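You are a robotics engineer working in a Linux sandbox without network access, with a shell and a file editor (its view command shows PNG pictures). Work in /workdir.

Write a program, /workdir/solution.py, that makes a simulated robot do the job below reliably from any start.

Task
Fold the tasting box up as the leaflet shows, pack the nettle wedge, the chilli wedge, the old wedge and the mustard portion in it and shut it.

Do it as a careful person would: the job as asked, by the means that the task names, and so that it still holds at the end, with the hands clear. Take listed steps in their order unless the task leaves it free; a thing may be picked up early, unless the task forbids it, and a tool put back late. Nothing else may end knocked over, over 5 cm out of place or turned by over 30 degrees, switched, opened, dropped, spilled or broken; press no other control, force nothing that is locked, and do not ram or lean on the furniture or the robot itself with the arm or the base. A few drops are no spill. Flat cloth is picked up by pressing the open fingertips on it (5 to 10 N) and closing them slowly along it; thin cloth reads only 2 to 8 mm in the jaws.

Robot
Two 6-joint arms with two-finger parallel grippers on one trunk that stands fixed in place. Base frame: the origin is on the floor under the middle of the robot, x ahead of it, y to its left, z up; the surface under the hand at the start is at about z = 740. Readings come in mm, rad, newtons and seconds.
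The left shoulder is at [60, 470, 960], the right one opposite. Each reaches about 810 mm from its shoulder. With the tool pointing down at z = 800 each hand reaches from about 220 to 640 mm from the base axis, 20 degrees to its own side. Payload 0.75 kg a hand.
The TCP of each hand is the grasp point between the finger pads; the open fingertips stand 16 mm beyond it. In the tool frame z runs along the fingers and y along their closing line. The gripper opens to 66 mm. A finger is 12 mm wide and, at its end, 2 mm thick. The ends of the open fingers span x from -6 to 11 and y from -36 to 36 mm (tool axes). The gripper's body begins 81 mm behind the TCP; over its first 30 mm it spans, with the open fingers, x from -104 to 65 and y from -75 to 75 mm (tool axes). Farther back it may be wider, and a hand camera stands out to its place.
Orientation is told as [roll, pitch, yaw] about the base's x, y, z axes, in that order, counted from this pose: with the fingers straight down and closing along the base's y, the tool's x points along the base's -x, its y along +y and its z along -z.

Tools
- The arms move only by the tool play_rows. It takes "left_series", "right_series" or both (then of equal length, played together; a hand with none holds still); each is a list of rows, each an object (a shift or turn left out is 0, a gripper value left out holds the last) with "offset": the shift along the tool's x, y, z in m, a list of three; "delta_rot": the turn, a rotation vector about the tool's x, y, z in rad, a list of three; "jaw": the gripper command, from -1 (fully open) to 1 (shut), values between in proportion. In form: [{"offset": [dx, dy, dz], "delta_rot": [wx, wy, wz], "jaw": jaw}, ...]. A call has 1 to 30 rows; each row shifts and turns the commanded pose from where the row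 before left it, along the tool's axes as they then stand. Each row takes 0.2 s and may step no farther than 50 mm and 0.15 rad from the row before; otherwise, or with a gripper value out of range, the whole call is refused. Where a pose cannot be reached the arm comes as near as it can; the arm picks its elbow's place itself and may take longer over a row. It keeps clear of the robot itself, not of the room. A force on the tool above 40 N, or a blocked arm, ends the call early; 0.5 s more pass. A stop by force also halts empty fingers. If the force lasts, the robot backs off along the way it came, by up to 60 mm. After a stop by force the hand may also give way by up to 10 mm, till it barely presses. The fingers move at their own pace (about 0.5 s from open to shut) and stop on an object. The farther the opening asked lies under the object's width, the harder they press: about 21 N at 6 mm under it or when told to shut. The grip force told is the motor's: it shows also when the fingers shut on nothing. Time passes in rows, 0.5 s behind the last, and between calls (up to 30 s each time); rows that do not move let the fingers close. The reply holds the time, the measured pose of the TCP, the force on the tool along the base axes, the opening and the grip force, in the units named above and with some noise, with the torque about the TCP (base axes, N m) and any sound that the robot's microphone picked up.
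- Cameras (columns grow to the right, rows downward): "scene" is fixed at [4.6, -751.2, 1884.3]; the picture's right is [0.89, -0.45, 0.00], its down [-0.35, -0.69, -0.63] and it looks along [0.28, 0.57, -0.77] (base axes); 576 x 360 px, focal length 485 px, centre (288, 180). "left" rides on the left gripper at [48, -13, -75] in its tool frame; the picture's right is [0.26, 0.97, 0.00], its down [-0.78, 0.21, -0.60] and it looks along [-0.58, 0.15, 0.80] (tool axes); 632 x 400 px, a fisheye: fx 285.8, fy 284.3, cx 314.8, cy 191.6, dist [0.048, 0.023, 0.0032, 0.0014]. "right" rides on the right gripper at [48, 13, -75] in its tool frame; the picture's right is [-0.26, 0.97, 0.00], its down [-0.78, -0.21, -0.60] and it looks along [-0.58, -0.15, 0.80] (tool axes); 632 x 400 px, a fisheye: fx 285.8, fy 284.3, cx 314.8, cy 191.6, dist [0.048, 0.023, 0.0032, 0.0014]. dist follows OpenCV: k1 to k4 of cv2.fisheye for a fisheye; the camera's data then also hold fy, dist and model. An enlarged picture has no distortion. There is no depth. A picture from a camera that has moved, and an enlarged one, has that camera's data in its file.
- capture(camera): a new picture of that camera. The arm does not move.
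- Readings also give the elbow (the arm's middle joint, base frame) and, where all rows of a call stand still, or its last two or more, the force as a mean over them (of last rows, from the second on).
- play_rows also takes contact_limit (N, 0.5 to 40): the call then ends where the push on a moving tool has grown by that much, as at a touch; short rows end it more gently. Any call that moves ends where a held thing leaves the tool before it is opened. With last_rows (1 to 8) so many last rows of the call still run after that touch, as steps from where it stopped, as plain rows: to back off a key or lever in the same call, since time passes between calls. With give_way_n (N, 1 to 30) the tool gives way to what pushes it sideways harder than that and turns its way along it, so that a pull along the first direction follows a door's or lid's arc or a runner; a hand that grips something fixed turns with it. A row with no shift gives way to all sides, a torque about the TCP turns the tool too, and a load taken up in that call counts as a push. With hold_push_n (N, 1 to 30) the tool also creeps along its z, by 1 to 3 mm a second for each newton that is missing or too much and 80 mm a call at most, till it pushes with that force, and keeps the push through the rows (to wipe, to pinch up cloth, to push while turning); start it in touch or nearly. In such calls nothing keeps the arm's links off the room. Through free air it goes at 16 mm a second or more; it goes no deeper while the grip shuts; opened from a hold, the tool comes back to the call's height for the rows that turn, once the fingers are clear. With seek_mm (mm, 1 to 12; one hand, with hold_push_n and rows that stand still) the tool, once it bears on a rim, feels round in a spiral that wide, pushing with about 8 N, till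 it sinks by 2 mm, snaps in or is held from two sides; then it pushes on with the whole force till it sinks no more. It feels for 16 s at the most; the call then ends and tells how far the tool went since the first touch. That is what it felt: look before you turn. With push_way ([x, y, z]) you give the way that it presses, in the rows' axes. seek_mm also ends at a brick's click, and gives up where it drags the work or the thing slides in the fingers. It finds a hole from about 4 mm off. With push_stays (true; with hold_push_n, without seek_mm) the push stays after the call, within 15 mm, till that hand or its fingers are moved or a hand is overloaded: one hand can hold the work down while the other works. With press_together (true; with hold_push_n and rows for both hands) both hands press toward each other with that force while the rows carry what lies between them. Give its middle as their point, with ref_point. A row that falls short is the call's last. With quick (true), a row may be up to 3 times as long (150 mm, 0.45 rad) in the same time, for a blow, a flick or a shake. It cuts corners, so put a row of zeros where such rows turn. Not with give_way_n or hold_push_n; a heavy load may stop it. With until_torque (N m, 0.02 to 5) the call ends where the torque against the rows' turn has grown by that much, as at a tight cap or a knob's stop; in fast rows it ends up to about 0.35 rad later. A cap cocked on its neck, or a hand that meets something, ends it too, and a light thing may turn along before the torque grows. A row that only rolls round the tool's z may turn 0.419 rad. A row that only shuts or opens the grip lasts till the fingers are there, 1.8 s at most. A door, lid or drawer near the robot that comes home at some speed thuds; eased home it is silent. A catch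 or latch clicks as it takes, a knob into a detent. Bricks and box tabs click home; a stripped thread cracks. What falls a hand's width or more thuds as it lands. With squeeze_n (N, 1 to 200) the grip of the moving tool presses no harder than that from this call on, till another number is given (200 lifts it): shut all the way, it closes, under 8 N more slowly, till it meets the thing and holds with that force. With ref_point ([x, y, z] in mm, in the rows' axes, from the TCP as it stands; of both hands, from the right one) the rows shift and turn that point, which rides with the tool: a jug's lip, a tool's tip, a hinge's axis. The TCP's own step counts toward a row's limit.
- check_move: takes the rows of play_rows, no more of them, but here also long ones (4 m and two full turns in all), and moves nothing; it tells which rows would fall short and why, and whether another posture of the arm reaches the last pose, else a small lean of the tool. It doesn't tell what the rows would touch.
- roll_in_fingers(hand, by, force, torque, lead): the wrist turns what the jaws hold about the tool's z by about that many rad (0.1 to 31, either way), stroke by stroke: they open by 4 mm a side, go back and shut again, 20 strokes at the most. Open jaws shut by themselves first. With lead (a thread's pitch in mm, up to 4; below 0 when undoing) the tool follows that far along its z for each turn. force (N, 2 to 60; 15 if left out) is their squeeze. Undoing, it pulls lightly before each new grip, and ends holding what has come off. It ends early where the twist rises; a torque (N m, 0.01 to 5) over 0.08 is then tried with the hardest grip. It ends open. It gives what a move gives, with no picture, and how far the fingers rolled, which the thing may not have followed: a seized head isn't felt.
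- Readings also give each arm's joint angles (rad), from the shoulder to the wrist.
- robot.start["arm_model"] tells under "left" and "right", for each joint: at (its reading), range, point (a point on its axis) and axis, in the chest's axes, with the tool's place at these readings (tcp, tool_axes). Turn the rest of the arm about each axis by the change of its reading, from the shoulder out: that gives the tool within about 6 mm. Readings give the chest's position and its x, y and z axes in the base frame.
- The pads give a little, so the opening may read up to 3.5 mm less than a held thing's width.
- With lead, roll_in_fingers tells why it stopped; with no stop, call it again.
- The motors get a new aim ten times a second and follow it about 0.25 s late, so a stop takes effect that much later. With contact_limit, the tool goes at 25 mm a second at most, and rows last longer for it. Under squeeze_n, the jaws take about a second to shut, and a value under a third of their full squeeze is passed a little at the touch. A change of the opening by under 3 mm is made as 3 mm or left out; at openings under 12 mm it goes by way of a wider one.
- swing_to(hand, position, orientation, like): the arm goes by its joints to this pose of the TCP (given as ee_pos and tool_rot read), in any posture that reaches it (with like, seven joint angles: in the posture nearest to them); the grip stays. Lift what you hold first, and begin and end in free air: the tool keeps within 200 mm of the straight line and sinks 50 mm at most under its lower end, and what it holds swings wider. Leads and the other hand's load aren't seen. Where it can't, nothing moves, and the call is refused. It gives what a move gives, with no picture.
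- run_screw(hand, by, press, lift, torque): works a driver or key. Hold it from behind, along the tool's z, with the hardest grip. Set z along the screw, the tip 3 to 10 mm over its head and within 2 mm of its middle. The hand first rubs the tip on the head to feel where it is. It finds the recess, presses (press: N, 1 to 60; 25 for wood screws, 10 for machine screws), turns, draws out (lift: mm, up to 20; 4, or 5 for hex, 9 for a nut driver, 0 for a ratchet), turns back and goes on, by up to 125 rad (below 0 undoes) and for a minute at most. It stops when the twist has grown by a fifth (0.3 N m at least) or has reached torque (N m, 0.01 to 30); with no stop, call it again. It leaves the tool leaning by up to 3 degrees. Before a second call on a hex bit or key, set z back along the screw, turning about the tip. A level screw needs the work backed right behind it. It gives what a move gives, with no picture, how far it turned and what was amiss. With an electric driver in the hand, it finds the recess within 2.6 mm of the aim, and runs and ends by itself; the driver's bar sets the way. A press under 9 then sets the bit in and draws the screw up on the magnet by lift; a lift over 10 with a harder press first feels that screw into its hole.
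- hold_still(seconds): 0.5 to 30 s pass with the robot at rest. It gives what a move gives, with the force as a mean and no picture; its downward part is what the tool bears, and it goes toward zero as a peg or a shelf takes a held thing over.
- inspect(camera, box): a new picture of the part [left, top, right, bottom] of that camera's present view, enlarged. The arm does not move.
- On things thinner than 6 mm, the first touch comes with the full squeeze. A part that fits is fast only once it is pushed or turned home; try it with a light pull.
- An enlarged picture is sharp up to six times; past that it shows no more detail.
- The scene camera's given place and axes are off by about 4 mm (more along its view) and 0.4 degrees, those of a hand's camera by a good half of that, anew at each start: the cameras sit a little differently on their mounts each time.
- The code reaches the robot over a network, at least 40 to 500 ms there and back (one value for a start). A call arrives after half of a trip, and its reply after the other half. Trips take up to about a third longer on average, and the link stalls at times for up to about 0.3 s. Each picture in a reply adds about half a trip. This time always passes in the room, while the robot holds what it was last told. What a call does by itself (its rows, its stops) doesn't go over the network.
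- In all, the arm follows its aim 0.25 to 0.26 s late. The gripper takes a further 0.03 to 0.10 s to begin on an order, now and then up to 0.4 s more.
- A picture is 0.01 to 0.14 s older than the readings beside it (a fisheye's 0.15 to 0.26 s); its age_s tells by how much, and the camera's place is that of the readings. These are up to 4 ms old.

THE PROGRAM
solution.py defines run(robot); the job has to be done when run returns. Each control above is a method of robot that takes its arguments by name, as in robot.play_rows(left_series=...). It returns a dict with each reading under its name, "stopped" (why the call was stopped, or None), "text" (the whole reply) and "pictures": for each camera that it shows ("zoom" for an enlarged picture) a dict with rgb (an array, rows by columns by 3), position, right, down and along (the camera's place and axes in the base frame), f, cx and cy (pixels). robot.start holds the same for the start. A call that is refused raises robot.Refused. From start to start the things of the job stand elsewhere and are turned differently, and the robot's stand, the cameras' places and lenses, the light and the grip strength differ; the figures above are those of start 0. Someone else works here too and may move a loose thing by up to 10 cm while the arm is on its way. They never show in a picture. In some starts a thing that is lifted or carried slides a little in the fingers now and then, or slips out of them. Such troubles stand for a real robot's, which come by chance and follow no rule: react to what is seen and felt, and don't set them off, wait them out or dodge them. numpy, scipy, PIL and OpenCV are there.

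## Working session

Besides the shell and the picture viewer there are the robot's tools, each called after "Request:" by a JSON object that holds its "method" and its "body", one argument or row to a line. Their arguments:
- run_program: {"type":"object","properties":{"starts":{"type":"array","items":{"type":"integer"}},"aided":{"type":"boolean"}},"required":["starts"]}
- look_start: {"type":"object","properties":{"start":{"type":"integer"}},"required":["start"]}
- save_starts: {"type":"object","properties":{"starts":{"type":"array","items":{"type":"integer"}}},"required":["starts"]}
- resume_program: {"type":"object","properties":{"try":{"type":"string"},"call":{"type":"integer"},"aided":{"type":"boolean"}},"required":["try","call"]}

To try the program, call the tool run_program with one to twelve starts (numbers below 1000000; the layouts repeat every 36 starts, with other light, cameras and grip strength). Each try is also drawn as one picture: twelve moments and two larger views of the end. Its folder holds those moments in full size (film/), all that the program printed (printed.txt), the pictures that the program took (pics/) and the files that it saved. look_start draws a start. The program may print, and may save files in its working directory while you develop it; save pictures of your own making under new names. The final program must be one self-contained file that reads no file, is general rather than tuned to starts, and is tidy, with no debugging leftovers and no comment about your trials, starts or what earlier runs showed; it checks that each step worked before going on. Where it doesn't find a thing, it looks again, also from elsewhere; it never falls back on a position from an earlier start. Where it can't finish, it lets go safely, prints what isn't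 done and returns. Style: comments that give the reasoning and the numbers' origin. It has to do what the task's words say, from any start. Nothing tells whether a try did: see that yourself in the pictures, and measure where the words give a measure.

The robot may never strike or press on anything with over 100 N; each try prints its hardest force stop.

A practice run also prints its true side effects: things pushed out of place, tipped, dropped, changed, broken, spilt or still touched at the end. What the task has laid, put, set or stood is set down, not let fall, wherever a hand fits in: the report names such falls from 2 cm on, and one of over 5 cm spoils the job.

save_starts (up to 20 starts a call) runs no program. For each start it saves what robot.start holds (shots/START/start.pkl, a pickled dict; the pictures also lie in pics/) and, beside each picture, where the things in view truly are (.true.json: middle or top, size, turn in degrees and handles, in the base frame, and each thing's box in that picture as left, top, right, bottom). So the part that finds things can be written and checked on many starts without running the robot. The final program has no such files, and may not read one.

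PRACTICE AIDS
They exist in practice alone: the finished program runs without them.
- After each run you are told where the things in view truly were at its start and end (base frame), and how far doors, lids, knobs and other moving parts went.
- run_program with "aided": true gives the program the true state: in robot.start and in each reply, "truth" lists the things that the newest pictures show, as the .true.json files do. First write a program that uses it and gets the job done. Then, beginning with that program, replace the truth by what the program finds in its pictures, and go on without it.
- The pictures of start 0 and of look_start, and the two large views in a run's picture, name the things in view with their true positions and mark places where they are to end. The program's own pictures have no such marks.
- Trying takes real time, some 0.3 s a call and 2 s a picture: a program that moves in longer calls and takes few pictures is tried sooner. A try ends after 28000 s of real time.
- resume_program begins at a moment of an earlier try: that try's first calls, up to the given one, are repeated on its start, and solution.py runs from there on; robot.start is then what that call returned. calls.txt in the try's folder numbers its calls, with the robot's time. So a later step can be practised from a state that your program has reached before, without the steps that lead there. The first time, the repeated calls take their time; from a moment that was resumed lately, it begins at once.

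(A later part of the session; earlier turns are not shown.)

```bash
cd /workdir; cat dev/src/30_vision.py dev/src/35_box.py dev/src/40_blank.py
```

```text
# ---------------------------------------------------------------------------------------------
# Pictures
# ---------------------------------------------------------------------------------------------

# Colours are told by log(red / green) and log(blue / green), which shade hardly changes. Each
# picture is balanced so that the table has its usual colour, the mean over many lights.
TABLE_HUE, CARD_HUE = vec(-0.27, -0.20), vec(0.13, -0.28)


def camera_pose(picture):
    R = np.stack([picture["right"], picture["down"], picture["along"]], 1)
    return pose(picture["position"], Rotation.from_matrix(R).as_matrix())


class View:
    """A picture, the true pose T of its camera, and the colour measures taken from it.

    `mount` is the camera's pose on its tool, if it rides on one.
    """

    def __init__(self, picture, T, mount=None):
        self.lens = {k: picture[k] for k in ("f", "fy", "cx", "cy", "dist") if k in picture}
        self.T, self.mount = T, mount
        self.rgb = cv2.GaussianBlur(picture["rgb"].astype(np.float32), (0, 0), 0.7)
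        logs = np.log(self.rgb + 4)
        self.light = logs.mean(2)
        self.hue = logs[..., ::2] - logs[..., 1:2]
        # Where the table has to be, it is the greenest thing of any size.
        hues = np.stack([self.on_table(self.hue[..., k], (300, 600), 560)[2].ravel() for k in (0, 1)], 1)
        lights = self.on_table(self.light, (300, 600), 560)[2].ravel()
        hues, lights = hues[lights > np.log(60)], lights[lights > np.log(60)]
        self.table_light = np.log(120)
        if len(hues) > 50:
            table = hues[:, 0] < np.percentile(hues[:, 0], 5) + 0.1
            cast = np.median(hues[table], 0) - TABLE_HUE
            if cast[0] < 0.22:
                self.hue, self.table_light = self.hue - cast, np.median(lights[table])
        # Red against blue, scaled to 0 on the table and 1 on card; the grey robot reads 0.15.
        self.card = (self.hue - TABLE_HUE) @ (1, -1) / ((CARD_HUE - TABLE_HUE) @ (1, -1))
        # Green against red: 1 on the table, 0 on card and 0.3 on grey.
        self.green = (CARD_HUE[0] - self.hue[..., 0]) / (CARD_HUE[0] - TABLE_HUE[0])

    def project(self, X, T=None):
        T = self.T if T is None else T
        Y = (X - T[:3, 3]) @ T[:3, :3]
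        lens = self.lens
        if lens.get("dist") is not None:
            r = np.hypot(Y[..., 0], Y[..., 1]) + 1e-9
            t = np.arctan2(r, Y[..., 2])
            s = t * np.polyval(np.r_[lens["dist"][::-1], 1], t * t) / r
        else:
            s = 1 / np.maximum(Y[..., 2], 1.0)
        return np.stack([lens["f"] * Y[..., 0] * s + lens["cx"],
                         lens.get("fy", lens["f"]) * Y[..., 1] * s + lens["cy"]], -1)

    def sample(self, image, px):
        """The image's values at pixels; nan outside it."""
        return map_coordinates(image, [px[..., 1] - 0.5, px[..., 0] - 0.5], order=1, cval=np.nan)

    def unhidden(self, X):
        """Which points are sure not to be hidden by the robot: those above or between the open
        fingers, whose lower edges run from x = -8 at the tips back at a slope of 0.36."""
        if self.mount is None:
            return np.zeros(len(X), bool)
        eye, rays = self.mount[:3, 3], (X - self.T[:3, 3]) @ self.T[:3, :3] @ self.mount[:3, :3].T
        edge = vec(1, 0, -0.36)
        reach = (vec(-8, 0, 16) - eye) @ edge / np.minimum(rays @ edge, -1e-6)
        return (rays[:, 0] > -0.36 * rays[:, 2]) | (np.abs(eye[1] + reach * rays[:, 1]) < 29)

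    def on_table(self, image, depth=(100, 900), width=760, cell=4.0):
        """An image laid onto the table's plane: the cells' x and y, and the values."""
        x, y = np.meshgrid(np.arange(*depth, cell), np.arange(-width, width, cell), indexing="ij")
        return x, y, self.sample(image, self.project(np.stack([x, y, np.full_like(x, TABLE)], -1)))


# ---------------------------------------------------------------------------------------------
# The box as a set of hinged panels
# ---------------------------------------------------------------------------------------------
# The box frame has its origin on the table under the middle of the box's floor. Its u axis
# points away from the robot and v to the robot's left, where the front wall is. The sizes are
# measured in pictures of the flat blank.

CARD = 2.8               # thickness of the card (mm); it hinges about its middle
U, V = vec(1, 0, 0), vec(0, 1, 0)


def crease(origin, out):
    """The frame of a crease: x points out along its flat panel, y along the crease, z up."""
    return pose(origin, np.stack([out, np.cross(UP, out), UP], 1))


class Panel:
    def __init__(self, parent, at, out, corners):
        self.parent = parent
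        self.crease = crease((*at, 0), out)
        self.corners = np.c_[corners, np.zeros(len(corners))]
        self.length = ((self.corners - self.crease[:3, 3]) @ out).max()
        edges = np.roll(self.corners, -1, 0) - self.corners
        self.outward = unit(np.cross(edges, UP))
        self.outward *= np.sign(self.outward[0] @ (self.corners[0] - self.corners.mean(0)))
        self.bounds = (self.outward * self.corners).sum(1)
        # Points every 5 mm along the edges, in the middle of the card, and the ways out from them.
        rim = [(corner + unit(edge) * s + UP * CARD / 2, out)
               for corner, edge, out in zip(self.corners, edges, self.outward)
               for s in np.arange(4, np.linalg.norm(edge) - 3.9, 5)]
        self.rim, self.rim_out = np.reshape(rim, (-1, 2, 3)).transpose(1, 0, 2)
        grid = np.mgrid[-150:150:3.0, -380:220:3.0, CARD / 2:CARD:CARD].reshape(3, -1).T
        self.face = grid[(grid @ self.outward.T < self.bounds).all(1)]


def strip(*half):
    """An outline that is the same on both sides of the v axis."""
    return list(half) + [(-u, v) for u, v in half[::-1]]


PANELS = {
    "floor": Panel(None, (0, 0), V, strip((91.5, -96.5), (91.5, 96.5))),
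    "front": Panel("floor", (0, 96.5), V, strip((91.5, 96.5), (91.5, 149.6))),
    "top": Panel("front", (0, 149.6), V, strip((89, 149.6), (89, 156.4))),
    "inner": Panel("top", (0, 156.4), V, strip((89, 156.4), (86.5, 209.4))),
    "back": Panel("floor", (0, -96.5), -V, strip((91.5, -149.5), (91.5, -96.5))),
    "lid": Panel("back", (0, -149.5), -V, strip((87, -332.7), (87, -149.5))),
    "flap": Panel("lid", (0, -332.7), -V, strip((70.5, -377.3), (82.5, -332.7))),
}
for where, s in (("near", -1), ("far", 1)):
    PANELS[where + " side"] = Panel("floor", (91.5 * s, 0), U * s, np.multiply(
        [(91.5, -93.2), (145, -93.2), (145, 93.2), (91.5, 93.2)], (s, 1)))
    for end, t in (("front", 1), ("back", -1)):
        PANELS[f"{where} {end} ear"] = Panel(where + " side", (118 * s, 93.2 * t), V * t, np.multiply(
            [(94, 93.2), (143.2, 93.2), (143.2, 133.5), (133, 153.5), (94, 153.5)], (s, t)))
    PANELS[where + " tab"] = Panel("inner", (50 * s, 209.4), V, np.multiply(
        [(34, 209.4), (67, 209.4), (66, 212.4), (35, 212.4)], (s, 1)))
    PANELS[where + " wing"] = Panel("lid", (87 * s, -240), U * s, np.multiply(
        [(87, -326), (132.4, -307.6), (132.4, -203), (122, -184), (112, -170), (100, -158),
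         (87, -154.3)], (s, 1)))


def folded(angles):
    """For each panel, the move from its place in the flat blank to where the angles put it."""
    moves = {None: np.eye(4)}
    for name, panel in PANELS.items():
        hinge = panel.crease[:3, 3] + UP * CARD / 2
        moves[name] = moves[panel.parent] @ about(hinge, -panel.crease[:3, 1] * rad(angles.get(name, 0)))
    return moves


class Shape:
    """The box as it stands: its place (x, y, yaw) and the angles of its creases in degrees."""

    def __init__(self, place, angles=()):
        self.place, self.angles = np.array(place, float), dict(angles)
        self.frame = flat(*place)

    def moves(self):
        return {name: self.frame @ move for name, move in folded(self.angles).items() if name}

    def values(self, free):
        return np.r_[self.place[:2], deg(self.place[2]), [self.angles.get(name, 0) for name in free]]

    def with_values(self, free, x):
        return Shape((x[0], x[1], rad(x[2])), {**self.angles, **dict(zip(free, x[3:]))})

    def corners(self):
        return np.vstack([apply(move, PANELS[name].corners) for name, move in self.moves().items()])


# ---------------------------------------------------------------------------------------------
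# Fitting the box to pictures, and calibrating the arms and cameras on the flat blank
# ---------------------------------------------------------------------------------------------

def first_hit(moves, eye, points):
    """How far the rays from the eye through the points go before they meet card; else inf."""
    rays = unit(points - eye)
    nearest = np.full(len(rays), np.inf)
    for name, move in moves.items():
        panel, start, way = PANELS[name], apply(inverse(move), eye), rays @ move[:3, :3]
        reach = (CARD / 2 - start[2]) / (way[:, 2] + 1e-9)
        inside = ((start + way * reach[:, None]) @ panel.outward.T < panel.bounds + 0.1).all(1)
        nearest = np.where(inside & (reach > 0), np.minimum(nearest, reach), nearest)
    return nearest


class Contours:
    """The points of the panels' edges that a view should show, and the borders found near them."""

    def __init__(self, view, shape, names=PANELS):
        self.view, moves, eye = view, shape.moves(), view.T[:3, 3]
        parts = []
        for name in names:
            panel, R = PANELS[name], moves[name][:3, :3]
            middle, out = apply(moves[name], panel.rim), panel.rim_out @ R.T
            along = np.cross(R[:, 2], out)
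            across = unit(np.cross(middle - eye, along))
            across *= np.sign((across * out).sum(1))[:, None]
            # Of the card's two faces, the one that lies farther out in the picture makes the contour.
            local = panel.rim + np.sign(across @ R[:, 2])[:, None] * UP * CARD / 2
            parts.append((np.full(len(local), name), local, apply(moves[name], local), along, across,
                          (across * out).sum(1) < 0.12))
        owner, local, X, along, across, edge_on = (np.concatenate(part) for part in zip(*parts))
        depth = np.linalg.norm(X - eye, axis=1)
        behind = np.minimum(*(first_hit(moves, eye, X + d * across) for d in (1, 5))) - depth
        shows = (first_hit(moves, eye, X - 2.5 * across) > depth - 10) & (behind > 18)
        shows &= ~(edge_on & np.isfinite(behind))
        self.owner, self.local, self.on_card = owner[shows], local[shows], np.isfinite(behind[shows])
        X, along, across = X[shows], along[shows], across[shows]
        self.px, self.unhidden = view.project(X), view.unhidden(X)
        self.tangent = view.project(X + along) - self.px
        self.normal = unit(self.tangent[:, ::-1] * (-1, 1))
        self.normal *= np.sign((self.normal * (view.project(X + across) - self.px)).sum(1))[:, None]

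    def borders(self, steps):
        """How sharp a border there is at each step (half pixels) outward from each point.

        Against the table the card shows by its colour; against other card an upright panel
        shows by its shade. Means along the edge smooth out the flutes, 8 mm apart.
        """
        view = self.view
        px = (self.px[:, None, None] + self.normal[:, None, None] * steps[:, None, None]
              + self.tangent[:, None, None] * vec(-2.7, 0, 2.7)[:, None])
        card, green, light = (np.nan_to_num(view.sample(image, px).mean(2))
                              for image in (view.card, view.green, view.light))
        inner, outer = np.s_[:, :-12], np.s_[:, 12:]
        # Grey beyond the card is the floor past the table's edge, unless it is the robot.
        against_table = (card[:, 4:-8] - card[:, 8:-4]) * (
            (green[outer] > 0.65) | (self.unhidden[:, None] & (card[outer] < 0.4) & (light[outer] > 0)))
        against_card = (light[:, 8:-4] - light[:, 4:-8]) * 2 * (card[outer] > 0.65) * (
            light[outer] - light[inner] > 0.1)
        return np.where(self.on_card[:, None], against_card, against_table) * (card[inner] > 0.65)

    def match(self, reach):
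        """Move the pixels onto the borders within so many pixels; drop the points without one."""
        steps = np.arange(-reach - 3, reach + 3.01, 0.5)
        sharp = self.borders(steps)
        rows, best = np.arange(len(sharp)), sharp.argmax(1)
        found = (sharp[rows, best] > 0.15) & (best > 0) & (best < sharp.shape[1] - 1)
        best = np.clip(best, 1, sharp.shape[1] - 2)
        a, b, c = (sharp[rows, best + k] for k in (-1, 0, 1))
        shift = steps[best + 6] + 0.5 * np.clip(0.5 * (a - c) / (a - 2 * b + c - 1e-9), -1, 1)
        self.px = self.px + self.normal * shift[:, None]
        for key in ("owner", "local", "on_card", "px", "normal"):
            setattr(self, key, getattr(self, key)[found])
        self.names, self.index = np.unique(self.owner, return_inverse=True)
        return self

    def misfit(self, moves, T=None):
        """How far (pixels) the model's points lie from the borders found."""
        M = np.reshape([moves[name] for name in self.names], (-1, 4, 4))[self.index]
        X = np.einsum("nij,nj->ni", M[:, :3, :3], self.local) + M[:, :3, 3]
        # A border of shade may lie on either side of the cut edge, so it counts for less.
        return ((self.view.project(X, T) - self.px) * self.normal).sum(1) / (1 + 1.5 * self.on_card)


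def robust_fit(residuals, x, prior, spread, scale, rounds=4):
    """Gauss-Newton with Cauchy weights of the given scale, and a prior on every parameter."""
    x = np.array(x, float)
    for _ in range(rounds):
        r = residuals(x)
        J = np.stack([(residuals(x + d) - r) / 1e-3 for d in np.eye(len(x)) * 1e-3], 1)
        w = 1 / (1 + (r / scale) ** 2) / scale ** 2
        H = J.T @ (J * w[:, None]) + np.diag(1 / spread ** 2)
        x -= np.linalg.solve(H, J.T @ (w * r) + (x - prior) / spread ** 2)
    return x, np.linalg.inv(H)


def search(view, shape, turns):
    """Rough place of the box in a wide view: card inside its outline and table around it."""
    x, y, card = view.on_table(view.card)
    evidence = ((card > 0.65) * 1.0 - (view.on_table(view.green)[2] > 0.65)).astype(np.float32)
    ray = shape.frame[:3, 3] - view.T[:3, 3]
    best = (-np.inf, None)
    for yaw in shape.place[2] + rad(np.arange(-turns, turns + 1, 2)):
        mask = np.zeros((221, 221), np.uint8)
        for name, move in Shape((0, 0, yaw), shape.angles).moves().items():
            corners = apply(move, PANELS[name].corners)
            shadow = corners - np.outer((corners[:, 2] - TABLE) / ray[2], ray)
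            cv2.fillPoly(mask, [np.round(shadow[:, 1::-1] / 4 + 110).astype(np.int32)], 1)
        kernel = (2.0 * mask - cv2.dilate(mask, np.ones((13, 13), np.uint8))).astype(np.float32)
        score = cv2.filter2D(evidence, -1, kernel, borderType=cv2.BORDER_CONSTANT) / mask.sum()
        at = np.unravel_index(score.argmax(), score.shape)
        if score[at] > best[0]:
            best = (score[at], Shape((x[at], y[at], yaw), shape.angles))
    return best


def evidence(view, shape, names):
    """How much speaks for some panels being where the shape has them: the card that they alone
    account for (in patches of 16 pixels), less the background that they would hide, and the points of
    their edges that lie on a border of shade."""
    moves, eye = shape.moves(), view.T[:3, 3]
    others = {name: move for name, move in moves.items() if name not in names}
    total = 0.0
    for name in names:
        X = apply(moves[name], PANELS[name].face)
        X = X[np.isinf(first_hit(others, eye, X))]
        px = view.project(X)
        area = np.abs(np.linalg.det(np.stack([view.project(X + 3 * moves[name][:3, k]) - px for k in (0, 1)], 1)))
        card = view.sample(view.card, px)
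        bare = (view.sample(view.green, px) > 0.65) | (view.unhidden(X) & (card < 0.4))
        total += area / 16 @ ((card > 0.65) * 1.0 - bare)
    contours = Contours(view, shape, names)
    sharp = contours.borders(np.arange(-4.5, 4.6, 0.5)).max(1, initial=0)[contours.on_card]
    return total + (np.clip(sharp / 0.3, 0, 1) - 0.2).sum()


def with_children(name):
    return [name] + [child for other, panel in PANELS.items() if panel.parent == name
                     for child in with_children(other)]


def refine(views, shape, spreads, reaches, names=PANELS):
    """Fit the place and the angles in `spreads`, which tells how far off each may be."""
    free = list(spreads)
    x = prior = shape.values(free)
    for reach in reaches:
        seen = [Contours(view, shape.with_values(free, x), names).match(reach) for view in views]

        def residuals(x):
            moves = shape.with_values(free, x).moves()
            return np.concatenate([contours.misfit(moves) for contours in seen])

        x, cover = robust_fit(residuals, x, prior, vec(20, 20, 5, *spreads.values()),
                              max(0.5, reach / 6), rounds=3)
    shape = shape.with_values(free, x)
    shape.doubt = dict(zip(["x", "y", "yaw"] + free, np.sqrt(np.diag(cover))))
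    shape.support = int((np.abs(residuals(x)) < 1).sum())
    return shape


def fit_shape(views, shape, ranges, fixed=()):
    """Fit the box to views. `ranges` gives the lowest and highest angle of the creases just worked."""
    unknown = {child for name in ranges for child in with_children(name)}
    loose = [name for name in {**shape.angles, **ranges} if name not in fixed]
    shape = refine(views, shape, {name: 2.0 for name in loose if name not in unknown}, (24, 12, 6, 3),
                   [name for name in PANELS if name not in unknown])
    # A second round, because an ear is only found once its side is, and helps to find the side.
    for _ in range(1 + (len(ranges) > 1)):
        for name, (low, high) in ranges.items():
            def score(angle):
                trial = Shape(shape.place, {**shape.angles, name: angle})
                return sum(evidence(view, trial, with_children(name)) for view in views)

            shape.angles[name] = max(np.arange(low, high + 1, 3.0), key=score)
    return refine(views, shape, dict.fromkeys(loose, 4.0), (5, 3, 3))


def lock_on(view, blank):
    """Match the flat blank in a view whose camera may be 20 mm and 6 degrees off its given pose."""
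    given, centre = view.T, apply(view.T, (0, 0, 90))     # the errors turn about the fingertips
    x, moves = np.zeros(6), blank.moves()
    for reach in (45, 30, 16, 8, 4, 3):
        view.T = small(x, centre) @ given
        contours = Contours(view, blank).match(reach)
        view.T = given
        if len(contours.px) < 30:
            return None

        def residuals(x):
            return contours.misfit(moves, small(x, centre) @ given)

        x, _ = robust_fit(residuals, x, np.zeros(6), vec(4, 4, 4, 1.5, 1.5, 1.5), max(0.5, reach / 6))
    return contours if np.median(np.abs(residuals(x))) < 0.5 else None


# Spreads of the errors, from the task sheet: joint offsets (degrees), then the arm's foot, the
# hand camera and the scene camera (mm and degrees).
ARM_SPREAD = vec(1, 1, 1, 3, 3, 3, 6, 6, 6, 0.5, 0.5, 0.5, 2.5, 2.5, 5, 0.3, 0.3, 0.3)
SCENE_SPREAD = vec(4, 4, 8, 0.4, 0.4, 0.4)


def adjust(arms, shots, scene, place):
    """Fit all errors and the blank's place to matched outlines.

    `shots` are (hand or None for the scene camera, joints, matched contours). Gives the median
    misfit of each shot in pixels, the scene camera's pose and the blank's place.
    """
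    def unpack(x):
        errors = {"left": x[:18], "right": x[18:36]}
        cameras = [arms[h].camera(q, errors[h]) if h else scene @ small(x[36:42])
                   for h, q, _ in shots]
        return errors, cameras, dict.fromkeys(PANELS, flat(x[42], x[43], rad(x[44])))

    def misfits(x):
        _, cameras, moves = unpack(x)
        return [contours.misfit(moves, T) for T, (_, _, contours) in zip(cameras, shots)]

    prior = np.r_[np.zeros(42), place[:2], deg(place[2])]
    # Neighbouring outline points share their errors, so the priors get the weight of ten.
    spread = np.r_[ARM_SPREAD, ARM_SPREAD, SCENE_SPREAD, 50, 50, 10] / 3
    x = prior.copy()
    for scale in (20, 5, 1.5, 0.6, 0.5):
        x, _ = robust_fit(lambda x: np.concatenate(misfits(x)), x, prior, spread, scale, rounds=2)
    for hand, error in unpack(x)[0].items():
        arms[hand].error = error
    return ([np.median(np.abs(r)) for r in misfits(x)], scene @ small(x[36:42]),
            vec(x[42], x[43], rad(x[44])))
```

```bash
cd /workdir; cat dev/src/45_items.py dev/src/50_robot.py
```

```text
# ---------------------------------------------------------------------------------------------
# Finding the portions in pictures
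# ---------------------------------------------------------------------------------------------
# A wedge is a sector 83 mm long and 53 mm wide, the mustard a tub of 53 mm; all are 24 mm high.
# A portion's frame has its origin under its centre of mass, and x toward a wedge's rind.

PORTIONS = ("nettle wedge", "chilli wedge", "old wedge", "mustard portion")
HIGH = 24.0
APEX = 54.0              # from a wedge's point to its centre of mass


def ring(angles, radius, height, x=0):
    return np.stack([x + radius * np.cos(angles), radius * np.sin(angles), np.full(len(angles), height)], 1)


WEDGE = np.vstack([np.vstack([(-APEX, 0, z), ring(rad(np.linspace(-18.6, 18.6, 5)), radius, z, -APEX)])
                   for radius, z in ((81, HIGH), (83, HIGH - 4), (83, 0))])
TUB = np.vstack([ring(rad(np.arange(0, 360, 15)), radius, z) for radius, z in ((26.5, HIGH), (22, 0))])


def silhouette(solid, yaw, eye, spacing):
    """The outline of a solid as it is seen from the eye, on the plane of its top: evenly spaced
    points, and which of 24 ways their normals point."""
    X = solid @ about_z(yaw).T
    X = eye + (X - eye) * ((eye[2] - HIGH) / (eye[2] - X[:, 2:]))
    hull = cv2.convexHull(X[:, :2].astype(np.float32))[:, 0].astype(float)
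    edges = np.roll(hull, -1, 0) - hull
    ends = np.r_[0, np.cumsum(np.linalg.norm(edges, axis=1))]
    s = np.arange(spacing / 2, ends[-1], spacing)
    i = np.searchsorted(ends, s) - 1
    ways = np.round(np.arctan2(-edges[i, 0], edges[i, 1]) / rad(15)).astype(int) % 24
    return hull[i] + unit(edges[i]) * (s - ends[i])[:, None], ways


class Plan:
    """A view laid onto the plane of the portions' tops, within `span` mm of a place, with maps
    of how sharp an edge faces each of 24 ways and has bare table or card beyond it."""

    MARGIN = 110         # the longest way from a wedge's middle to its outline in a slanting view

    def __init__(self, view, centre, span, cell, ground):
        self.view, self.cell, self.pad = view, cell, int(self.MARGIN / cell)
        self.top = ground + HIGH
        self.x, self.y = (c + cell * np.arange(-int(s / cell) - self.pad, int(s / cell) + self.pad + 1)
                          for c, s in zip(centre, np.broadcast_to(span, 2)))
        X = np.stack(np.broadcast_arrays(self.x[:, None], self.y, self.top), -1)
        px = view.project(X)
        shows = view.unhidden(X.reshape(-1, 3)).reshape(X.shape[:2]) | (view.mount is None)
        # Shadows and glare change the light softly, and the hue hardly at all.
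        layers = [view.sample(image, px) for image in (view.hue[..., 0], view.hue[..., 1], 0.4 * view.light)]
        bare = shows & ((view.sample(view.green, px) > 0.5) | (view.sample(view.card, px) > 0.65) & (ground > TABLE))
        blur = max(1.0, np.linalg.norm(view.T[:3, 3] - X[len(X) // 2, X.shape[1] // 2]) / view.lens["f"] / cell * 0.6)
        slopes = np.nan_to_num(np.gradient(cv2.GaussianBlur(np.stack(layers, -1), (0, 0), blur), axis=(0, 1)))
        self.edges = []
        for way in rad(np.arange(0, 360, 15)):
            n = vec(np.cos(way), np.sin(way))
            across, along = (np.linalg.norm(np.tensordot(d, slopes, 1), axis=-1) for d in (n, n[::-1] * (1, -1)))
            beyond = np.roll(bare, -np.round(n * (2 * blur + 3 / cell)).astype(int), (0, 1))
            sharp = np.maximum(across - along, 0) * blur
            self.edges.append((sharp / (sharp + 0.025) * beyond).astype(np.float32))

    def best(self, solid, yaws, rows, columns):
        """The best score and place of a solid with its middle in the given ranges of cells."""
        eye = self.view.T[:3, 3] - (self.x[sum(rows) // 2], self.y[sum(columns) // 2], self.top - HIGH)
        best = (0.0, None)
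        for yaw in yaws:
            points, ways = silhouette(solid, yaw, eye, 2.5 * self.cell)
            cells = np.clip(np.round(points / self.cell).astype(int), -self.pad, self.pad)
            score = sum(self.edges[way][rows[0] + i:rows[1] + i, columns[0] + j:columns[1] + j]
                        for (i, j), way in zip(cells, ways)) / len(ways)
            i, j = np.unravel_index(score.argmax(), score.shape)
            if score[i, j] > best[0]:
                best = (score[i, j], vec(self.x[rows[0] + i], self.y[columns[0] + j], yaw))
        return best

    def tiles(self, size):
        """The area in parts so small that a solid looks alike all over each."""
        cuts = [np.linspace(self.pad, len(a) - self.pad, int((len(a) - 2 * self.pad) * self.cell / size) + 2).astype(int)
                for a in (self.x, self.y)]
        return [(rows, columns) for rows in zip(cuts[0], cuts[0][1:]) for columns in zip(cuts[1], cuts[1][1:])]


def kind_of(view, solid, place, ground):
    """Which portion a matched outline is, by the colour of its top beside the label; or None."""
    spots = (ring(rad(np.arange(0, 360, 15)), 21, HIGH) if solid is TUB else
             np.array([(x, y * (x + APEX), HIGH) for x in np.arange(-36, -17, 3.0) for y in (-0.15, 0, 0.15)]))
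    px = view.project(apply(flat(*place), spots) + UP * (ground - TABLE))
    red, blue, light = (np.median(np.nan_to_num(view.sample(image, px)))
                        for image in (view.hue[..., 0], view.hue[..., 1], view.light - view.table_light))
    if solid is TUB:
        return "mustard portion" if red > -0.12 and red - blue > 0.3 else None
    if red > 0.25:
        return "chilli wedge"
    if red < -0.15:
        return "nettle wedge"
    return "old wedge" if red - blue < 0.25 and light > -0.3 else None


def portions_in(view, centre, span, ground=TABLE):
    """The portions within `span` mm of a place, as (score, name, place), the surest first.

    A portion in full view scores 0.55 to 0.9; edges that only happen to fit score up to 0.4.
    """
    plan, found = Plan(view, centre, span, 2.5, ground), []
    rough = [(*plan.best(solid, yaws, *tile), solid) for tile in plan.tiles(50)
             for solid, yaws in ((WEDGE, rad(np.arange(0, 360, 8))), (TUB, [0]))]
    for score, place, solid in sorted(rough, key=lambda match: -match[0]):
        if score < 0.36 or any(np.linalg.norm(place[:2] - other[:2]) < 35 for _, _, other in found):
            continue
        plan = Plan(view, place[:2], 6, 1.0, ground)
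        turns = rad(np.arange(-9, 10, 1.5)) if solid is WEDGE else np.zeros(1)
        fine, place = plan.best(solid, place[2] + turns, *plan.tiles(50)[0])
        if fine > 0.3:
            found.append(((score + fine) / 2, kind_of(view, solid, place, ground), place))
    return [match for match in found if match[1]]


def footprint(name, place):
    return apply(flat(*place), WEDGE if "wedge" in name else TUB)


def width_of(name):
    """What the jaws read on a portion (mm)."""
    return 34 if "wedge" in name else 50


# ---------------------------------------------------------------------------------------------
# Moving and looking
# ---------------------------------------------------------------------------------------------

def grip_axes(pointing, closing):
    """The tool's axes with the fingers pointing one way and closing along (nearly) another."""
    z = unit(pointing)
    y = unit(closing - z * (np.asarray(closing) @ z))
    return np.stack([np.cross(y, z), y, z], 1)


def hand_axes(lean=(0, 0), roll=0.0):
    """The tool's axes, with its body leaning toward x and y by so many degrees. At a roll of 0
    the jaws close along y and the bulky camera mount sticks out toward x; at 90, toward y."""
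    return turn(rad([-lean[1], lean[0], 0])) @ about_z(rad(roll)) @ TOOL_DOWN


def tip_at(point, R, tip=TIP):
    """The tool's pose that puts a point of the fingers at a point."""
    return pose(np.asarray(point, float) - R @ tip, R)


def raised(T, height):
    return pose(UP * height) @ T


def backed(T, distance):
    """The pose T, drawn back along the fingers."""
    return T @ pose(-UP * distance)


class Rig:
    """The robot, with its errors taken out."""

    def __init__(self, robot):
        self.robot = robot
        self.arms = {hand: Arm(hand, robot.start) for hand in HANDS}
        self.scene_picture = robot.start["pictures"]["scene"]
        self.scene = camera_pose(self.scene_picture)
        self.time, self.clicks = 0.0, 0

    def note(self, reply):
        for arm in self.arms.values():
            arm.read(reply)
        self.time = reply["time_s"]
        self.clicks += sum(line.count("click") for line in reply["text"].splitlines() if line.startswith("heard"))
        return reply

    def swing(self, hand, q):
        """Go to the joints q through free air. Afterwards the robot's own command is known exactly."""
        arm = self.arms[hand]
        goal = arm.nominal(q + arm.loads(q, np.zeros(3))[0] + arm.bias)
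        angles = Rotation.from_matrix(goal[:3, :3] @ TOOL_DOWN).as_euler("xyz")
        like = np.insert(q * arm.signs, 2, 0.0)
        self.note(self.robot.swing_to(hand=hand, position=goal[:3, 3].tolist(),
                                      orientation=angles.tolist(), like=like.tolist()))
        arm.restart(goal, q)

    def play(self, tracks, carrying=False, **options):
        """Play one track of (joints, jaw, push) for each hand named; a shorter one waits at its end."""
        stops = 0
        while True:
            count = max(len(track) for track in tracks.values())
            tracks = {hand: track + track[-1:] * (count - len(track)) for hand, track in tracks.items()}
            series = {hand + "_series": [self.arms[hand].row(*step) for step in track[:30]]
                      for hand, track in tracks.items()}
            reply = self.note(self.robot.play_rows(**series, **options))
            why = reply["stopped"] or "".join(str(reply[key]) for key in reply if "out of reach" in key)
            if not why and count <= 30:
                return reply
            if not why:
                tracks = {hand: track[30:] for hand, track in tracks.items()}
                continue
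            # A stop leaves both commands somewhere near the measured poses, so they are set anew.
            held = {hand: [(arm.aim, None, arm.push)] for hand, arm in self.arms.items()}
            for hand, arm in self.arms.items():
                arm.jaw = None
                try:
                    self.swing(hand, arm.q)
                except self.robot.Refused:
                    arm.restart(arm.nominal(arm.q), arm.q)
            # Card that gives way between the jaws is taken for a thing that has dropped out.
            stops += 1
            if carrying or "left the tool" not in why or stops > 8:
                raise Stopped(why)
            row = int(re.search(r"row (\d+)", why).group(1)) - 1
            rest = {**held, **{hand: track[row:] for hand, track in tracks.items()}}
            tracks = {hand: [(self.arms[hand].q, None, track[0][2] * share) for share in (0.35, 0.7)] + track
                      for hand, track in rest.items()}

    def track(self, hand, goals, step=30.0, jaw=None):
        """Joints along straight lines through the goals, `step` mm of the fingertips to a row.

        A goal is a pose, or a pose with the jaws' opening and the force to push with there.
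        """
        arm = self.arms[hand]
        q, shift = arm.aim, pose(TIP)
        last, pushed, track = arm.tool(q) @ shift, arm.push, []
        for goal in goals:
            goal, opening, push = goal if isinstance(goal, tuple) else (goal, jaw, np.zeros(3))
            goal = goal @ shift
            distance, angle = gap(last, goal)
            count = int(np.ceil(max(distance / step, angle / 0.11, np.linalg.norm(push - pushed) / 4, 1)))
            for s in np.arange(1, count + 1) / count:
                before, q = q, arm.solve(between(last, goal, s) @ inverse(shift), q)
                if q is None:
                    raise Trouble(f"the {hand} hand cannot reach {np.round(goal[:3, 3])}")
                # With the wrist nearly straight, a short step can be a long way for its joints.
                parts = int(np.abs(q - before).max() / 0.2) + 1
                track += [(before + (q - before) * (i + 1) / parts, opening, pushed + s * (push - pushed))
                          for i in range(parts)]
            last, pushed = goal, push
        return track

    def joint_track(self, hand, poses, jaw=None):
        """Joints moving evenly through the poses: for free air, where it never meets a limit."""
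        arm = self.arms[hand]
        last, track = arm.aim, []
        for goal in poses:
            q = arm.solve(goal)
            if q is None:
                raise Trouble(f"the {hand} hand cannot reach {np.round(goal[:3, 3])}")
            way = [arm.nominal(last + (q - last) * s) for s in np.linspace(0, 1, 13)]
            distance, angle = 12 * np.max([gap(a, b) for a, b in zip(way, way[1:])], 0)
            count = max(1, int(np.ceil(max(distance / 35, angle / 0.11, np.abs(q - last).max() / 0.15))))
            track += [(last + (q - last) * (i + 1) / count, jaw, NONE) for i in range(count)]
            last = q
        return track

    def travel(self, hand, *poses, jaw=None):
        return self.play({hand: self.joint_track(hand, poses, jaw)})

    def go(self, hand, *poses, step=30.0, jaw=None, **options):
        return self.play({hand: self.track(hand, poses, step, jaw)}, **options)

    def go_both(self, left, right, step=30.0):
        return self.play({"left": self.track("left", left, step), "right": self.track("right", right, step)})

    def settle(self, hand, within=1.0, tries=4):
        """In free air, close in on the pose last aimed at, and learn the sag from what is left."""
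        arm = self.arms[hand]
        for _ in range(tries):
            if np.linalg.norm(arm.tip() - apply(arm.tool(arm.aim), TIP)) < within:
                break
            miss = arm.aim - arm.q
            # A joint that has to go on the way it came only needs a little more command; one that
            # has to go back has to cross its whole band of friction.
            arm.way = np.where(np.abs(miss) > rad(0.1), np.sign(miss), arm.way)
            arm.bias = np.clip(arm.bias + 0.5 * miss, -rad(1), rad(1))
            self.play({hand: [(arm.aim, None, NONE)] * 2})

    def back_off(self):
        """Open both hands a little, and draw them back along their fingers."""
        for hand, arm in self.arms.items():
            T, wide = arm.tool(), min(arm.width + 20, 66)
            self.play({hand: [(arm.q, wide, NONE)] * 4}, squeeze_n=200)
            for way_out in (backed(T, 70), backed(T, 35), raised(T, 50)):
                if arm.solve(way_out) is not None:
                    self.travel(hand, way_out)
                    break

    def look(self, *hands):
        """Views from the hands' cameras, once the arms are at rest."""
        self.note(self.robot.hold_still(seconds=0.5))
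        return [View(self.robot.capture(camera=arm.name)["pictures"][arm.name], arm.camera(arm.q), arm.mount)
                for arm in map(self.arms.get, hands)]

    def overview(self, points=None):
        """A view from the scene camera, enlarged to the points if there are any."""
        if points is None:
            return View(self.robot.capture(camera="scene")["pictures"]["scene"], self.scene)
        px = View(self.scene_picture, self.scene).project(np.asarray(points))
        size = self.scene_picture["rgb"].shape[1::-1]
        low = np.clip(px.min(0) - 9, 0, np.subtract(size, 40))
        high = np.clip(px.max(0) + 9, low + 40, size)
        reply = self.robot.inspect(camera="scene", box=[int(v) for v in (*low, *high)])
        return View(reply["pictures"]["zoom"], self.scene)

    def rest_pose(self, hand):
        """High up on the hand's own side, out of the scene camera's way."""
        return tip_at((330, 400 * self.arms[hand].side, 960), TOOL_DOWN)

    def rest(self):
        self.play({hand: self.joint_track(hand, [self.rest_pose(hand)]) for hand in HANDS})

    def make_way(self, hand):
        """Take the other hand out of the middle."""
        other = OTHER[hand]
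        if abs(self.arms[other].tip()[1]) < 300:
            self.travel(other, self.rest_pose(other))

    def calibration_poses(self, hand, blank):
        """Poses over the blank that move every joint and keep much of the outline in view."""
        arm = self.arms[hand]
        middle = apply(blank, (0, 40 if hand == "left" else -190, 0))
        poses = []
        # Tips' shift out from the robot and toward the hand's side, height, tilt toward the
        # other side, tilt away from the robot, and roll of the hand (degrees).
        for out, aside, height, across, away, roll in (
                (-70, 30, 190, 0, -15, 0), (-20, 60, 150, 35, -15, 30), (-60, 40, 110, 45, 0, 80),
                (10, 20, 130, 35, 10, 110), (-30, 20, 170, 10, 10, 60), (-90, -60, 120, 20, -20, 20),
                (-60, -40, 90, 35, -10, -35), (-20, -20, 140, 30, 10, -90), (-90, 50, 100, 5, -25, -30)):
            point = middle + (out, aside * arm.side, height)
            point[0] = np.clip(point[0], 310, 470)
            R = turn(rad([-across * arm.side, -away, 0])) @ about_z(rad(roll) * arm.side) @ TOOL_DOWN
            for _ in range(12):
                q = arm.solve(tip_at(point, R))
                if q is not None and q[2] > 0.6:
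                    poses.append(tip_at(point, R))
                    break
                point += 15 * unit((arm.shoulder - point) * (1, 1, 0))
        return poses

    def close_ups(self, shape):
        """Two enlarged scene views, one of each half of the box."""
        corners = shape.corners()
        v = apply(inverse(shape.frame), corners)[:, 1]
        return [self.overview(part) for part in (corners[v > -160], corners[v < -90])]

    def find(self, shape, turns=60):
        """The box, wherever it may be, from the scene camera."""
        score, shape = search(self.overview(), shape, turns)
        if score < 0.35:
            raise Trouble("the box is not to be seen")
        return refine(self.close_ups(shape), shape, {}, (24, 12, 6, 3, 3))

    def calibrate(self):
        """Learn the arms' and cameras' errors from views of the flat blank; gives its place."""
        for hand in HANDS:
            self.swing(hand, self.arms[hand].solve(self.rest_pose(hand)))
        for _ in range(3):
            blank = self.find(Shape((400, 0, 0)))
            shots = [(None, None, lock_on(view, blank)) for view in self.close_ups(blank)]
            for hand, arm in self.arms.items():
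                for T in self.calibration_poses(hand, blank.frame):
                    self.travel(hand, T)
                    view, = self.look(hand)
                    shots.append((hand, arm.q, lock_on(view, blank)))
                self.travel(hand, self.rest_pose(hand))
            # The views only belong together if nobody has moved the blank meanwhile.
            if np.abs((self.find(blank).place - blank.place) * (1, 1, 300)).max() > 1.5:
                continue
            shots = [shot for shot in shots if shot[2] is not None]
            given = camera_pose(self.scene_picture)
            misfit, self.scene, place = adjust(self.arms, shots, given, blank.place)
            shots = [shot for shot, m in zip(shots, misfit) if m < 0.8]
            if all(sum(shot[0] == hand for shot in shots) >= 5 for hand in HANDS):
                misfit, self.scene, place = adjust(self.arms, shots, given, place)
                log('cal', len(shots), np.round(np.array(misfit) * 100), [np.round(a.error, 1) for a in self.arms.values()])
                return Shape(place)
        raise Trouble("the arms could not be calibrated on the blank")
```

```bash
cd /workdir; sed -n 1,260p dev/src/60_fold.py
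```

```text
# ---------------------------------------------------------------------------------------------
# Folding
# ---------------------------------------------------------------------------------------------

def astride(F, lean, tilt, toward, mount):
    """The tool's axes with the jaws closing across the crease F.

    The hand leans in over the crease by `lean`, and along it by `tilt` toward the direction
    `toward`; its bulky camera mount sticks out that way if `mount` is 1, and the other way if -1.
    """
    s = np.sign(F[:3, 1] @ toward)
    x = vec(0, -s * mount, 0)
    return (F[:3, :3] @ about_y(-rad(lean)) @ turn(vec(-s * rad(tilt), 0, 0))
            @ np.stack([x, np.cross(-UP, x), -UP], 1))


def fingertip(R, jaw=0, toward=UP):
    """The lowest corner, in the tool frame, of the pad of the finger that lies `toward`."""
    return vec(3 - 7 * np.clip(R[2, 0] * 20, -1, 1), np.sign(R[:, 1] @ toward) * jaw / 2, 16)


def finger_at(F, point, R, jaw=0, which=1):
    """The pose that puts the outer (1) or inner (-1) finger at a point of the crease frame F."""
    return tip_at(apply(F, point), R, fingertip(R, jaw, which * F[:3, 0]))


class Folder:
    """Folds the box with both hands, and keeps track of its shape."""

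    def __init__(self, rig, shape):
        self.rig, self.shape = rig, shape
        self.fixed = []             # creases that are locked, and hidden inside the front wall
        self.middle = 0.0           # the place along v that the work is at
        self.holder = None

    def angle(self, name):
        return self.shape.angles.get(name, 0.0)

    def crease(self, name, at):
        """The frame of a crease whose parent panel lies flat, at a place along it."""
        C = PANELS[name].crease.copy()
        C[int(abs(C[1, 1]) > 0.5), 3] = at
        return self.shape.frame @ C

    def own_side(self, hand):
        return V * self.rig.arms[hand].side

    def finger(self, hand, F, which=1):
        """Where a finger is, in the frame F."""
        arm = self.rig.arms[hand]
        T = inverse(F) @ arm.tool()
        return apply(T, fingertip(T[:3, :3], arm.width, U * which))

    # Looking

    def watch_pose(self, hand):
        """High over the work, the camera looking across it between the open fingers."""
        side = self.rig.arms[hand].side
        point = apply(self.shape.frame, (-20, self.middle + 135 * side, 230))
        return tip_at(point, hand_axes((0, 15 * side), -90 * side))

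    def withdraw(self):
        self.rig.play({hand: self.rig.joint_track(hand, [self.watch_pose(hand)], 66) for hand in HANDS})

    def see(self, guesses=({},), **ranges):
        """Measure the box anew. `ranges` are those of the creases that may have moved far; where
        several of one chain may have, their search starts from the best of some `guesses`."""
        moved = list({child: None for name in ranges for child in with_children(name)})
        for _ in range(3):
            self.withdraw()
            views = self.rig.look(*HANDS)
            shapes = [Shape(self.shape.place, {**self.shape.angles, **guess}) for guess in guesses]
            if len(shapes) > 1:
                shapes.sort(key=lambda shape: -sum(evidence(view, shape, moved) for view in views))
            shape = fit_shape(views, shapes[0], ranges, self.fixed)
            dev_seen(self, views, shape, ranges)
            if shape.support > 120:
                self.shape = shape
                return
            self.rig.rest()
            self.shape = self.rig.find(self.shape, 30)
        raise Trouble("the box cannot be made out")

    # Holding and pushing

    def hold(self, hand, at, jaw=40, tilt=30, press=24):
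        """Press a flat panel onto the table. The pads only grip up to a tilt of about 35 degrees."""
        F = self.shape.frame @ crease((*at, 0), U)
        R = astride(F, 0, tilt, self.own_side(hand), 1)
        self.rig.travel(hand, finger_at(F, UP * 100, R), jaw=jaw)
        self.rig.go(hand, finger_at(F, UP * 14, R), step=20)
        self.rig.settle(hand)
        self.rig.go(hand, finger_at(F, UP * 4.3, R), *[(finger_at(F, UP * CARD, R), jaw, -press * UP)] * 2, step=5)
        self.holder = (hand, press)

    def pinch_front(self):
        """Hold the tray by its locked front wall."""
        T = self.shape.frame @ tip_at((0, 93, 36), TOOL_DOWN)
        self.rig.travel("left", raised(T, 90), jaw=40)
        self.rig.go("left", T, step=20)
        self.rig.go("left", *[(T, 0, NONE)] * 4, (T, 0, -6 * UP))
        self.holder = ("left", 6)

    def release(self):
        if self.holder:
            arm = self.rig.arms[self.holder[0]]
            T, self.holder = arm.tool(arm.aim), None
            self.rig.go(arm.name, *[(T, max(arm.jaw or 0, 40), NONE)] * 3, raised(T, 100))

    def work(self, *goals, step=5, **options):
        """Move the free hand, while the holder pushes back against it so that the box stays put."""
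        holder, press = self.holder
        track = self.rig.track(OTHER[holder], goals, step)
        aim = self.rig.arms[holder].aim
        return self.rig.play({OTHER[holder]: track,
                              holder: [(aim, None, -press * UP - 0.7 * push * (1, 1, 0)) for _, _, push in track]},
                             **options)

    def start_fold(self, name, at, top=30):
        """Give a panel that lies flat its first bend.

        One finger presses on the card just inside the crease, the other is squeezed against the
        panel's cut edge, and the hand leans over, so that friction takes the edge up with it.
        """
        hand = OTHER[self.holder[0]]
        rig, arm, F, length = self.rig, self.rig.arms[hand], self.crease(name, at), PANELS[name].length
        out, wide = F[:3, 0], length + 10.5
        # The jaws are never told to shut, so that they do not snap if the edge slips off the pad.
        tight = length - 12
        toward = self.own_side(hand) if abs(out[0]) > 0.5 else U

        def outer(x, z, lean=-4):
            return finger_at(F, (x, 0, z), astride(F, lean, 0, toward, 1), wide, 1)

        above = outer(length - 15, 80, 0)
        rig.travel(hand, above, jaw=wide)
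        rig.go(hand, outer(length + 5, 25), outer(length + 5, 6), step=20)
        rig.settle(hand, 0.8)
        # The edge is only 2.8 mm high, so the outer finger feels for it along the table.
        feel = -4 * UP - 5 * out
        self.work((outer(length + 5, 1), wide, NONE), (outer(length + 4, 0), wide, -4 * UP),
                  *[(outer(length, 0), wide, feel)] * 3)
        edge = self.finger(hand, F)[0]
        dev_note(self, hand, F, 'edge')

        def inner(lean):
            return finger_at(F, (edge - wide, 0, CARD), astride(F, lean, 0, toward, 1), wide, -1)

        self.work((outer(edge, 0, -3), wide, feel), *[(inner(-2), wide, feel - 4 * UP)] * 2)
        self.work(*[(inner(-2), tight, feel - 4 * UP)] * 6, squeeze_n=5)
        push = -24 * UP - 3 * out
        self.work((inner(-0.5), tight, -12 * UP - 4 * out), (inner(0), tight, push))
        # The edge creeps along the pad all the while, so the rest is done in one go.
        leans = [lean for lean in range(3, top + 1, 3) if arm.solve(inner(lean + 1), arm.aim) is not None]
        self.work(*[(inner(lean), tight, push) for lean in [0, 0] + leans], step=8, squeeze_n=13)
        dev_note(self, hand, F, f'top {leans[-1]}')
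        self.work((inner(leans[-1] * 0.7), tight, push), (inner(leans[-1] * 0.4), tight, -12 * UP), step=8)
        dev_note(self, hand, F, f'back')
        T, wide = arm.tool(), min(arm.width + 8, 66)
        self.work(*[(T, wide, -12 * UP)] * 3, (T, wide, NONE), (pose(UP * 30) @ T, wide, NONE),
                  step=15, squeeze_n=200)
        rig.go(hand, above)

    def push_over(self, name, at, top, dwell=10):
        """Push a side or wing over to `top` degrees with the pad of the outer finger, and hold it
        there: the crease creeps for about ten seconds."""
        hand = OTHER[self.holder[0]]
        rig, F, length, start = self.rig, self.crease(name, at), PANELS[name].length, self.angle(name)
        # The hand has to lean away from the holder: along the crease if it can, else back from it.
        along = abs(F[:3, 1] @ V) > 0.5
        R, jaw = (astride(F, -6, 42, self.own_side(hand), -1), 66) if along else (astride(F, -38, 0, U, 1), 0)
        radius = length - 11

        def pad(x, z):
            return finger_at(F, (x, 0, z), R, jaw)

        def arc(angle, r=radius, force=0):
            c, s = np.cos(rad(angle)), np.sin(rad(angle))
            return pad(r * c + CARD / 2 * s, CARD / 2 * (1 - c) + r * s), jaw, force * (F[:3, :3] @ vec(-s, 0, c))

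        behind = max(length * np.cos(rad(start)) + 8, 12)
        low = pad(behind, np.interp(start, (10, 20, 70), (2, 4, 30)))
        rig.travel(hand, backed(low, 120), jaw=jaw)
        rig.go(hand, low, step=20)
        rig.settle(hand)
        # While the panel is low the finger rises with its edge, which would otherwise jam on the pad.
        way = [(8, radius - 2, 0), (20, radius - 6, 0), (40, radius - 6, 0), (60, radius - 4, 0),
               (80, radius, 1), (100, radius, 2), (120, radius, 3)]
        rig.go(hand, *[arc(*step) for step in way if start - 15 < step[0] < top - 5], arc(top, force=4), step=5)
        dev_note(self, hand, F, 'top')
        force, since, reached = 4.0, None, 0.0
        for _ in range(40):
            x, _, z = self.finger(hand, F)
            angle = deg(np.arctan2(z - CARD / 2, x)) + 2
            reached = max(reached, angle)
            if since is None and angle > top - 1.5:
                since, force = rig.time, force * 0.75
            if since is not None and rig.time - since > dwell:
                break
            force = np.clip(force + np.clip(0.4 * (top - angle), -3, 2), 0, 20)
            rig.go(hand, arc(top, force=force))
        dev_note(self, hand, F, f'held {reached:.0f} f{force:.0f}')
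        rig.go(hand, *[arc(angle) for angle in (120, 100, 80, 65) if angle < top], backed(pad(25, 40), 90), step=10)
        return reached

    def fold_ear(self, name, top, dwell):
        """Swing an ear of a standing side nearly back against it; it springs back to about square.

        The pad pushes low down: higher up it would tip the side in and jam the ear on the floor.
        """
        hand = OTHER[self.holder[0]]
        rig, frame, start = self.rig, self.shape.frame, self.angle(name) - 8
        s, t = np.sign(PANELS[name].crease[:2, 3])
        jaw, radius = 50, 47

        def arc(angle, clear=0, up=0):
            c, n = np.cos(rad(angle)), np.sin(rad(angle))
            normal = vec(s * c, t * n, 0)
            lean = np.interp(angle, (0, 90, 160), (7, 0, -17))
            R = turn(rad([0, lean * s, 0])) @ hand_axes((0, 36 * t), -90 * t)
            # The pad meets the ear with a corner: it is 14 mm wide and 2 mm thick.
            off = 7 * abs(R[:, 0] @ normal) + 2 * max(-c, 0) + CARD / 2 + clear
            point = vec(s * (92.5 - radius * n), t * (93.2 + radius * c), 13 + angle / 20 + up)
            return frame @ tip_at(point + off * normal, R, TIP + (0, np.sign(R[0, 1] * s) * jaw / 2, 0))

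        rig.travel(hand, arc(start, 17, 65), jaw=jaw)
        rig.go(hand, arc(start, 15), step=20)
        rig.go(hand, *[arc(angle) for angle in np.linspace(start, top, 14)], step=8)
        dev_note(self, hand, frame, 'round')
        rig.note(rig.robot.hold_still(seconds=dwell))
        dev_note(self, hand, frame, 'held')
        rig.go(hand, *[arc(angle) for angle in (140, 120, 100, 80, 65)], arc(65, 0, 70), step=20)

    def nudge(self, name):
        """Stand a side upright again; friction in its crease leaves it some 8 degrees of play."""
        hand = OTHER[self.holder[0]]
        rig, s, t = self.rig, np.sign(PANELS[name].crease[0, 3]), self.rig.arms[hand].side
        R = hand_axes((5 * s, 30 * t), -90 * t)

        def at(clear, z):
            return self.shape.frame @ tip_at((s * (93 + clear), 45 * t, z), R, TIP + (0, np.sign(R[0, 1] * s) * 33, 0))

        rig.travel(hand, at(22, 90), jaw=66)
        rig.go(hand, at(22, 38), step=20)
        rig.go(hand, at(-3, 38), at(-3, 38), step=6)
        dev_note(self, hand, self.shape.frame, 'nudge')
        rig.go(hand, at(15, 38), at(15, 90), step=20)

    def lift_edge(self, name, length, top=42, push=10):
        """Raise a long panel by the friction of a pad on its edge; its long lever makes that light."""
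        hand = OTHER[self.holder[0]]
        rig, F = self.rig, self.crease(name, 0)

        def at(angle, clear=0, force=0, down=0, up=0):
            c, s = np.cos(rad(angle)), np.sin(rad(angle))
            R = turn(F[:3, 1] * rad(np.interp(angle, (0, 22, 42), (8, -16, -22)))) @ self.shape.frame[:3, :3] @ TOOL_DOWN
            point = ((length + clear) * c + CARD / 2 * s, 0, CARD / 2 * (1 - c) + (length + clear) * s + up)
            return finger_at(F, point, R, 34), 34, -force * (F[:3, 0] * c + UP * s) - down * UP
```

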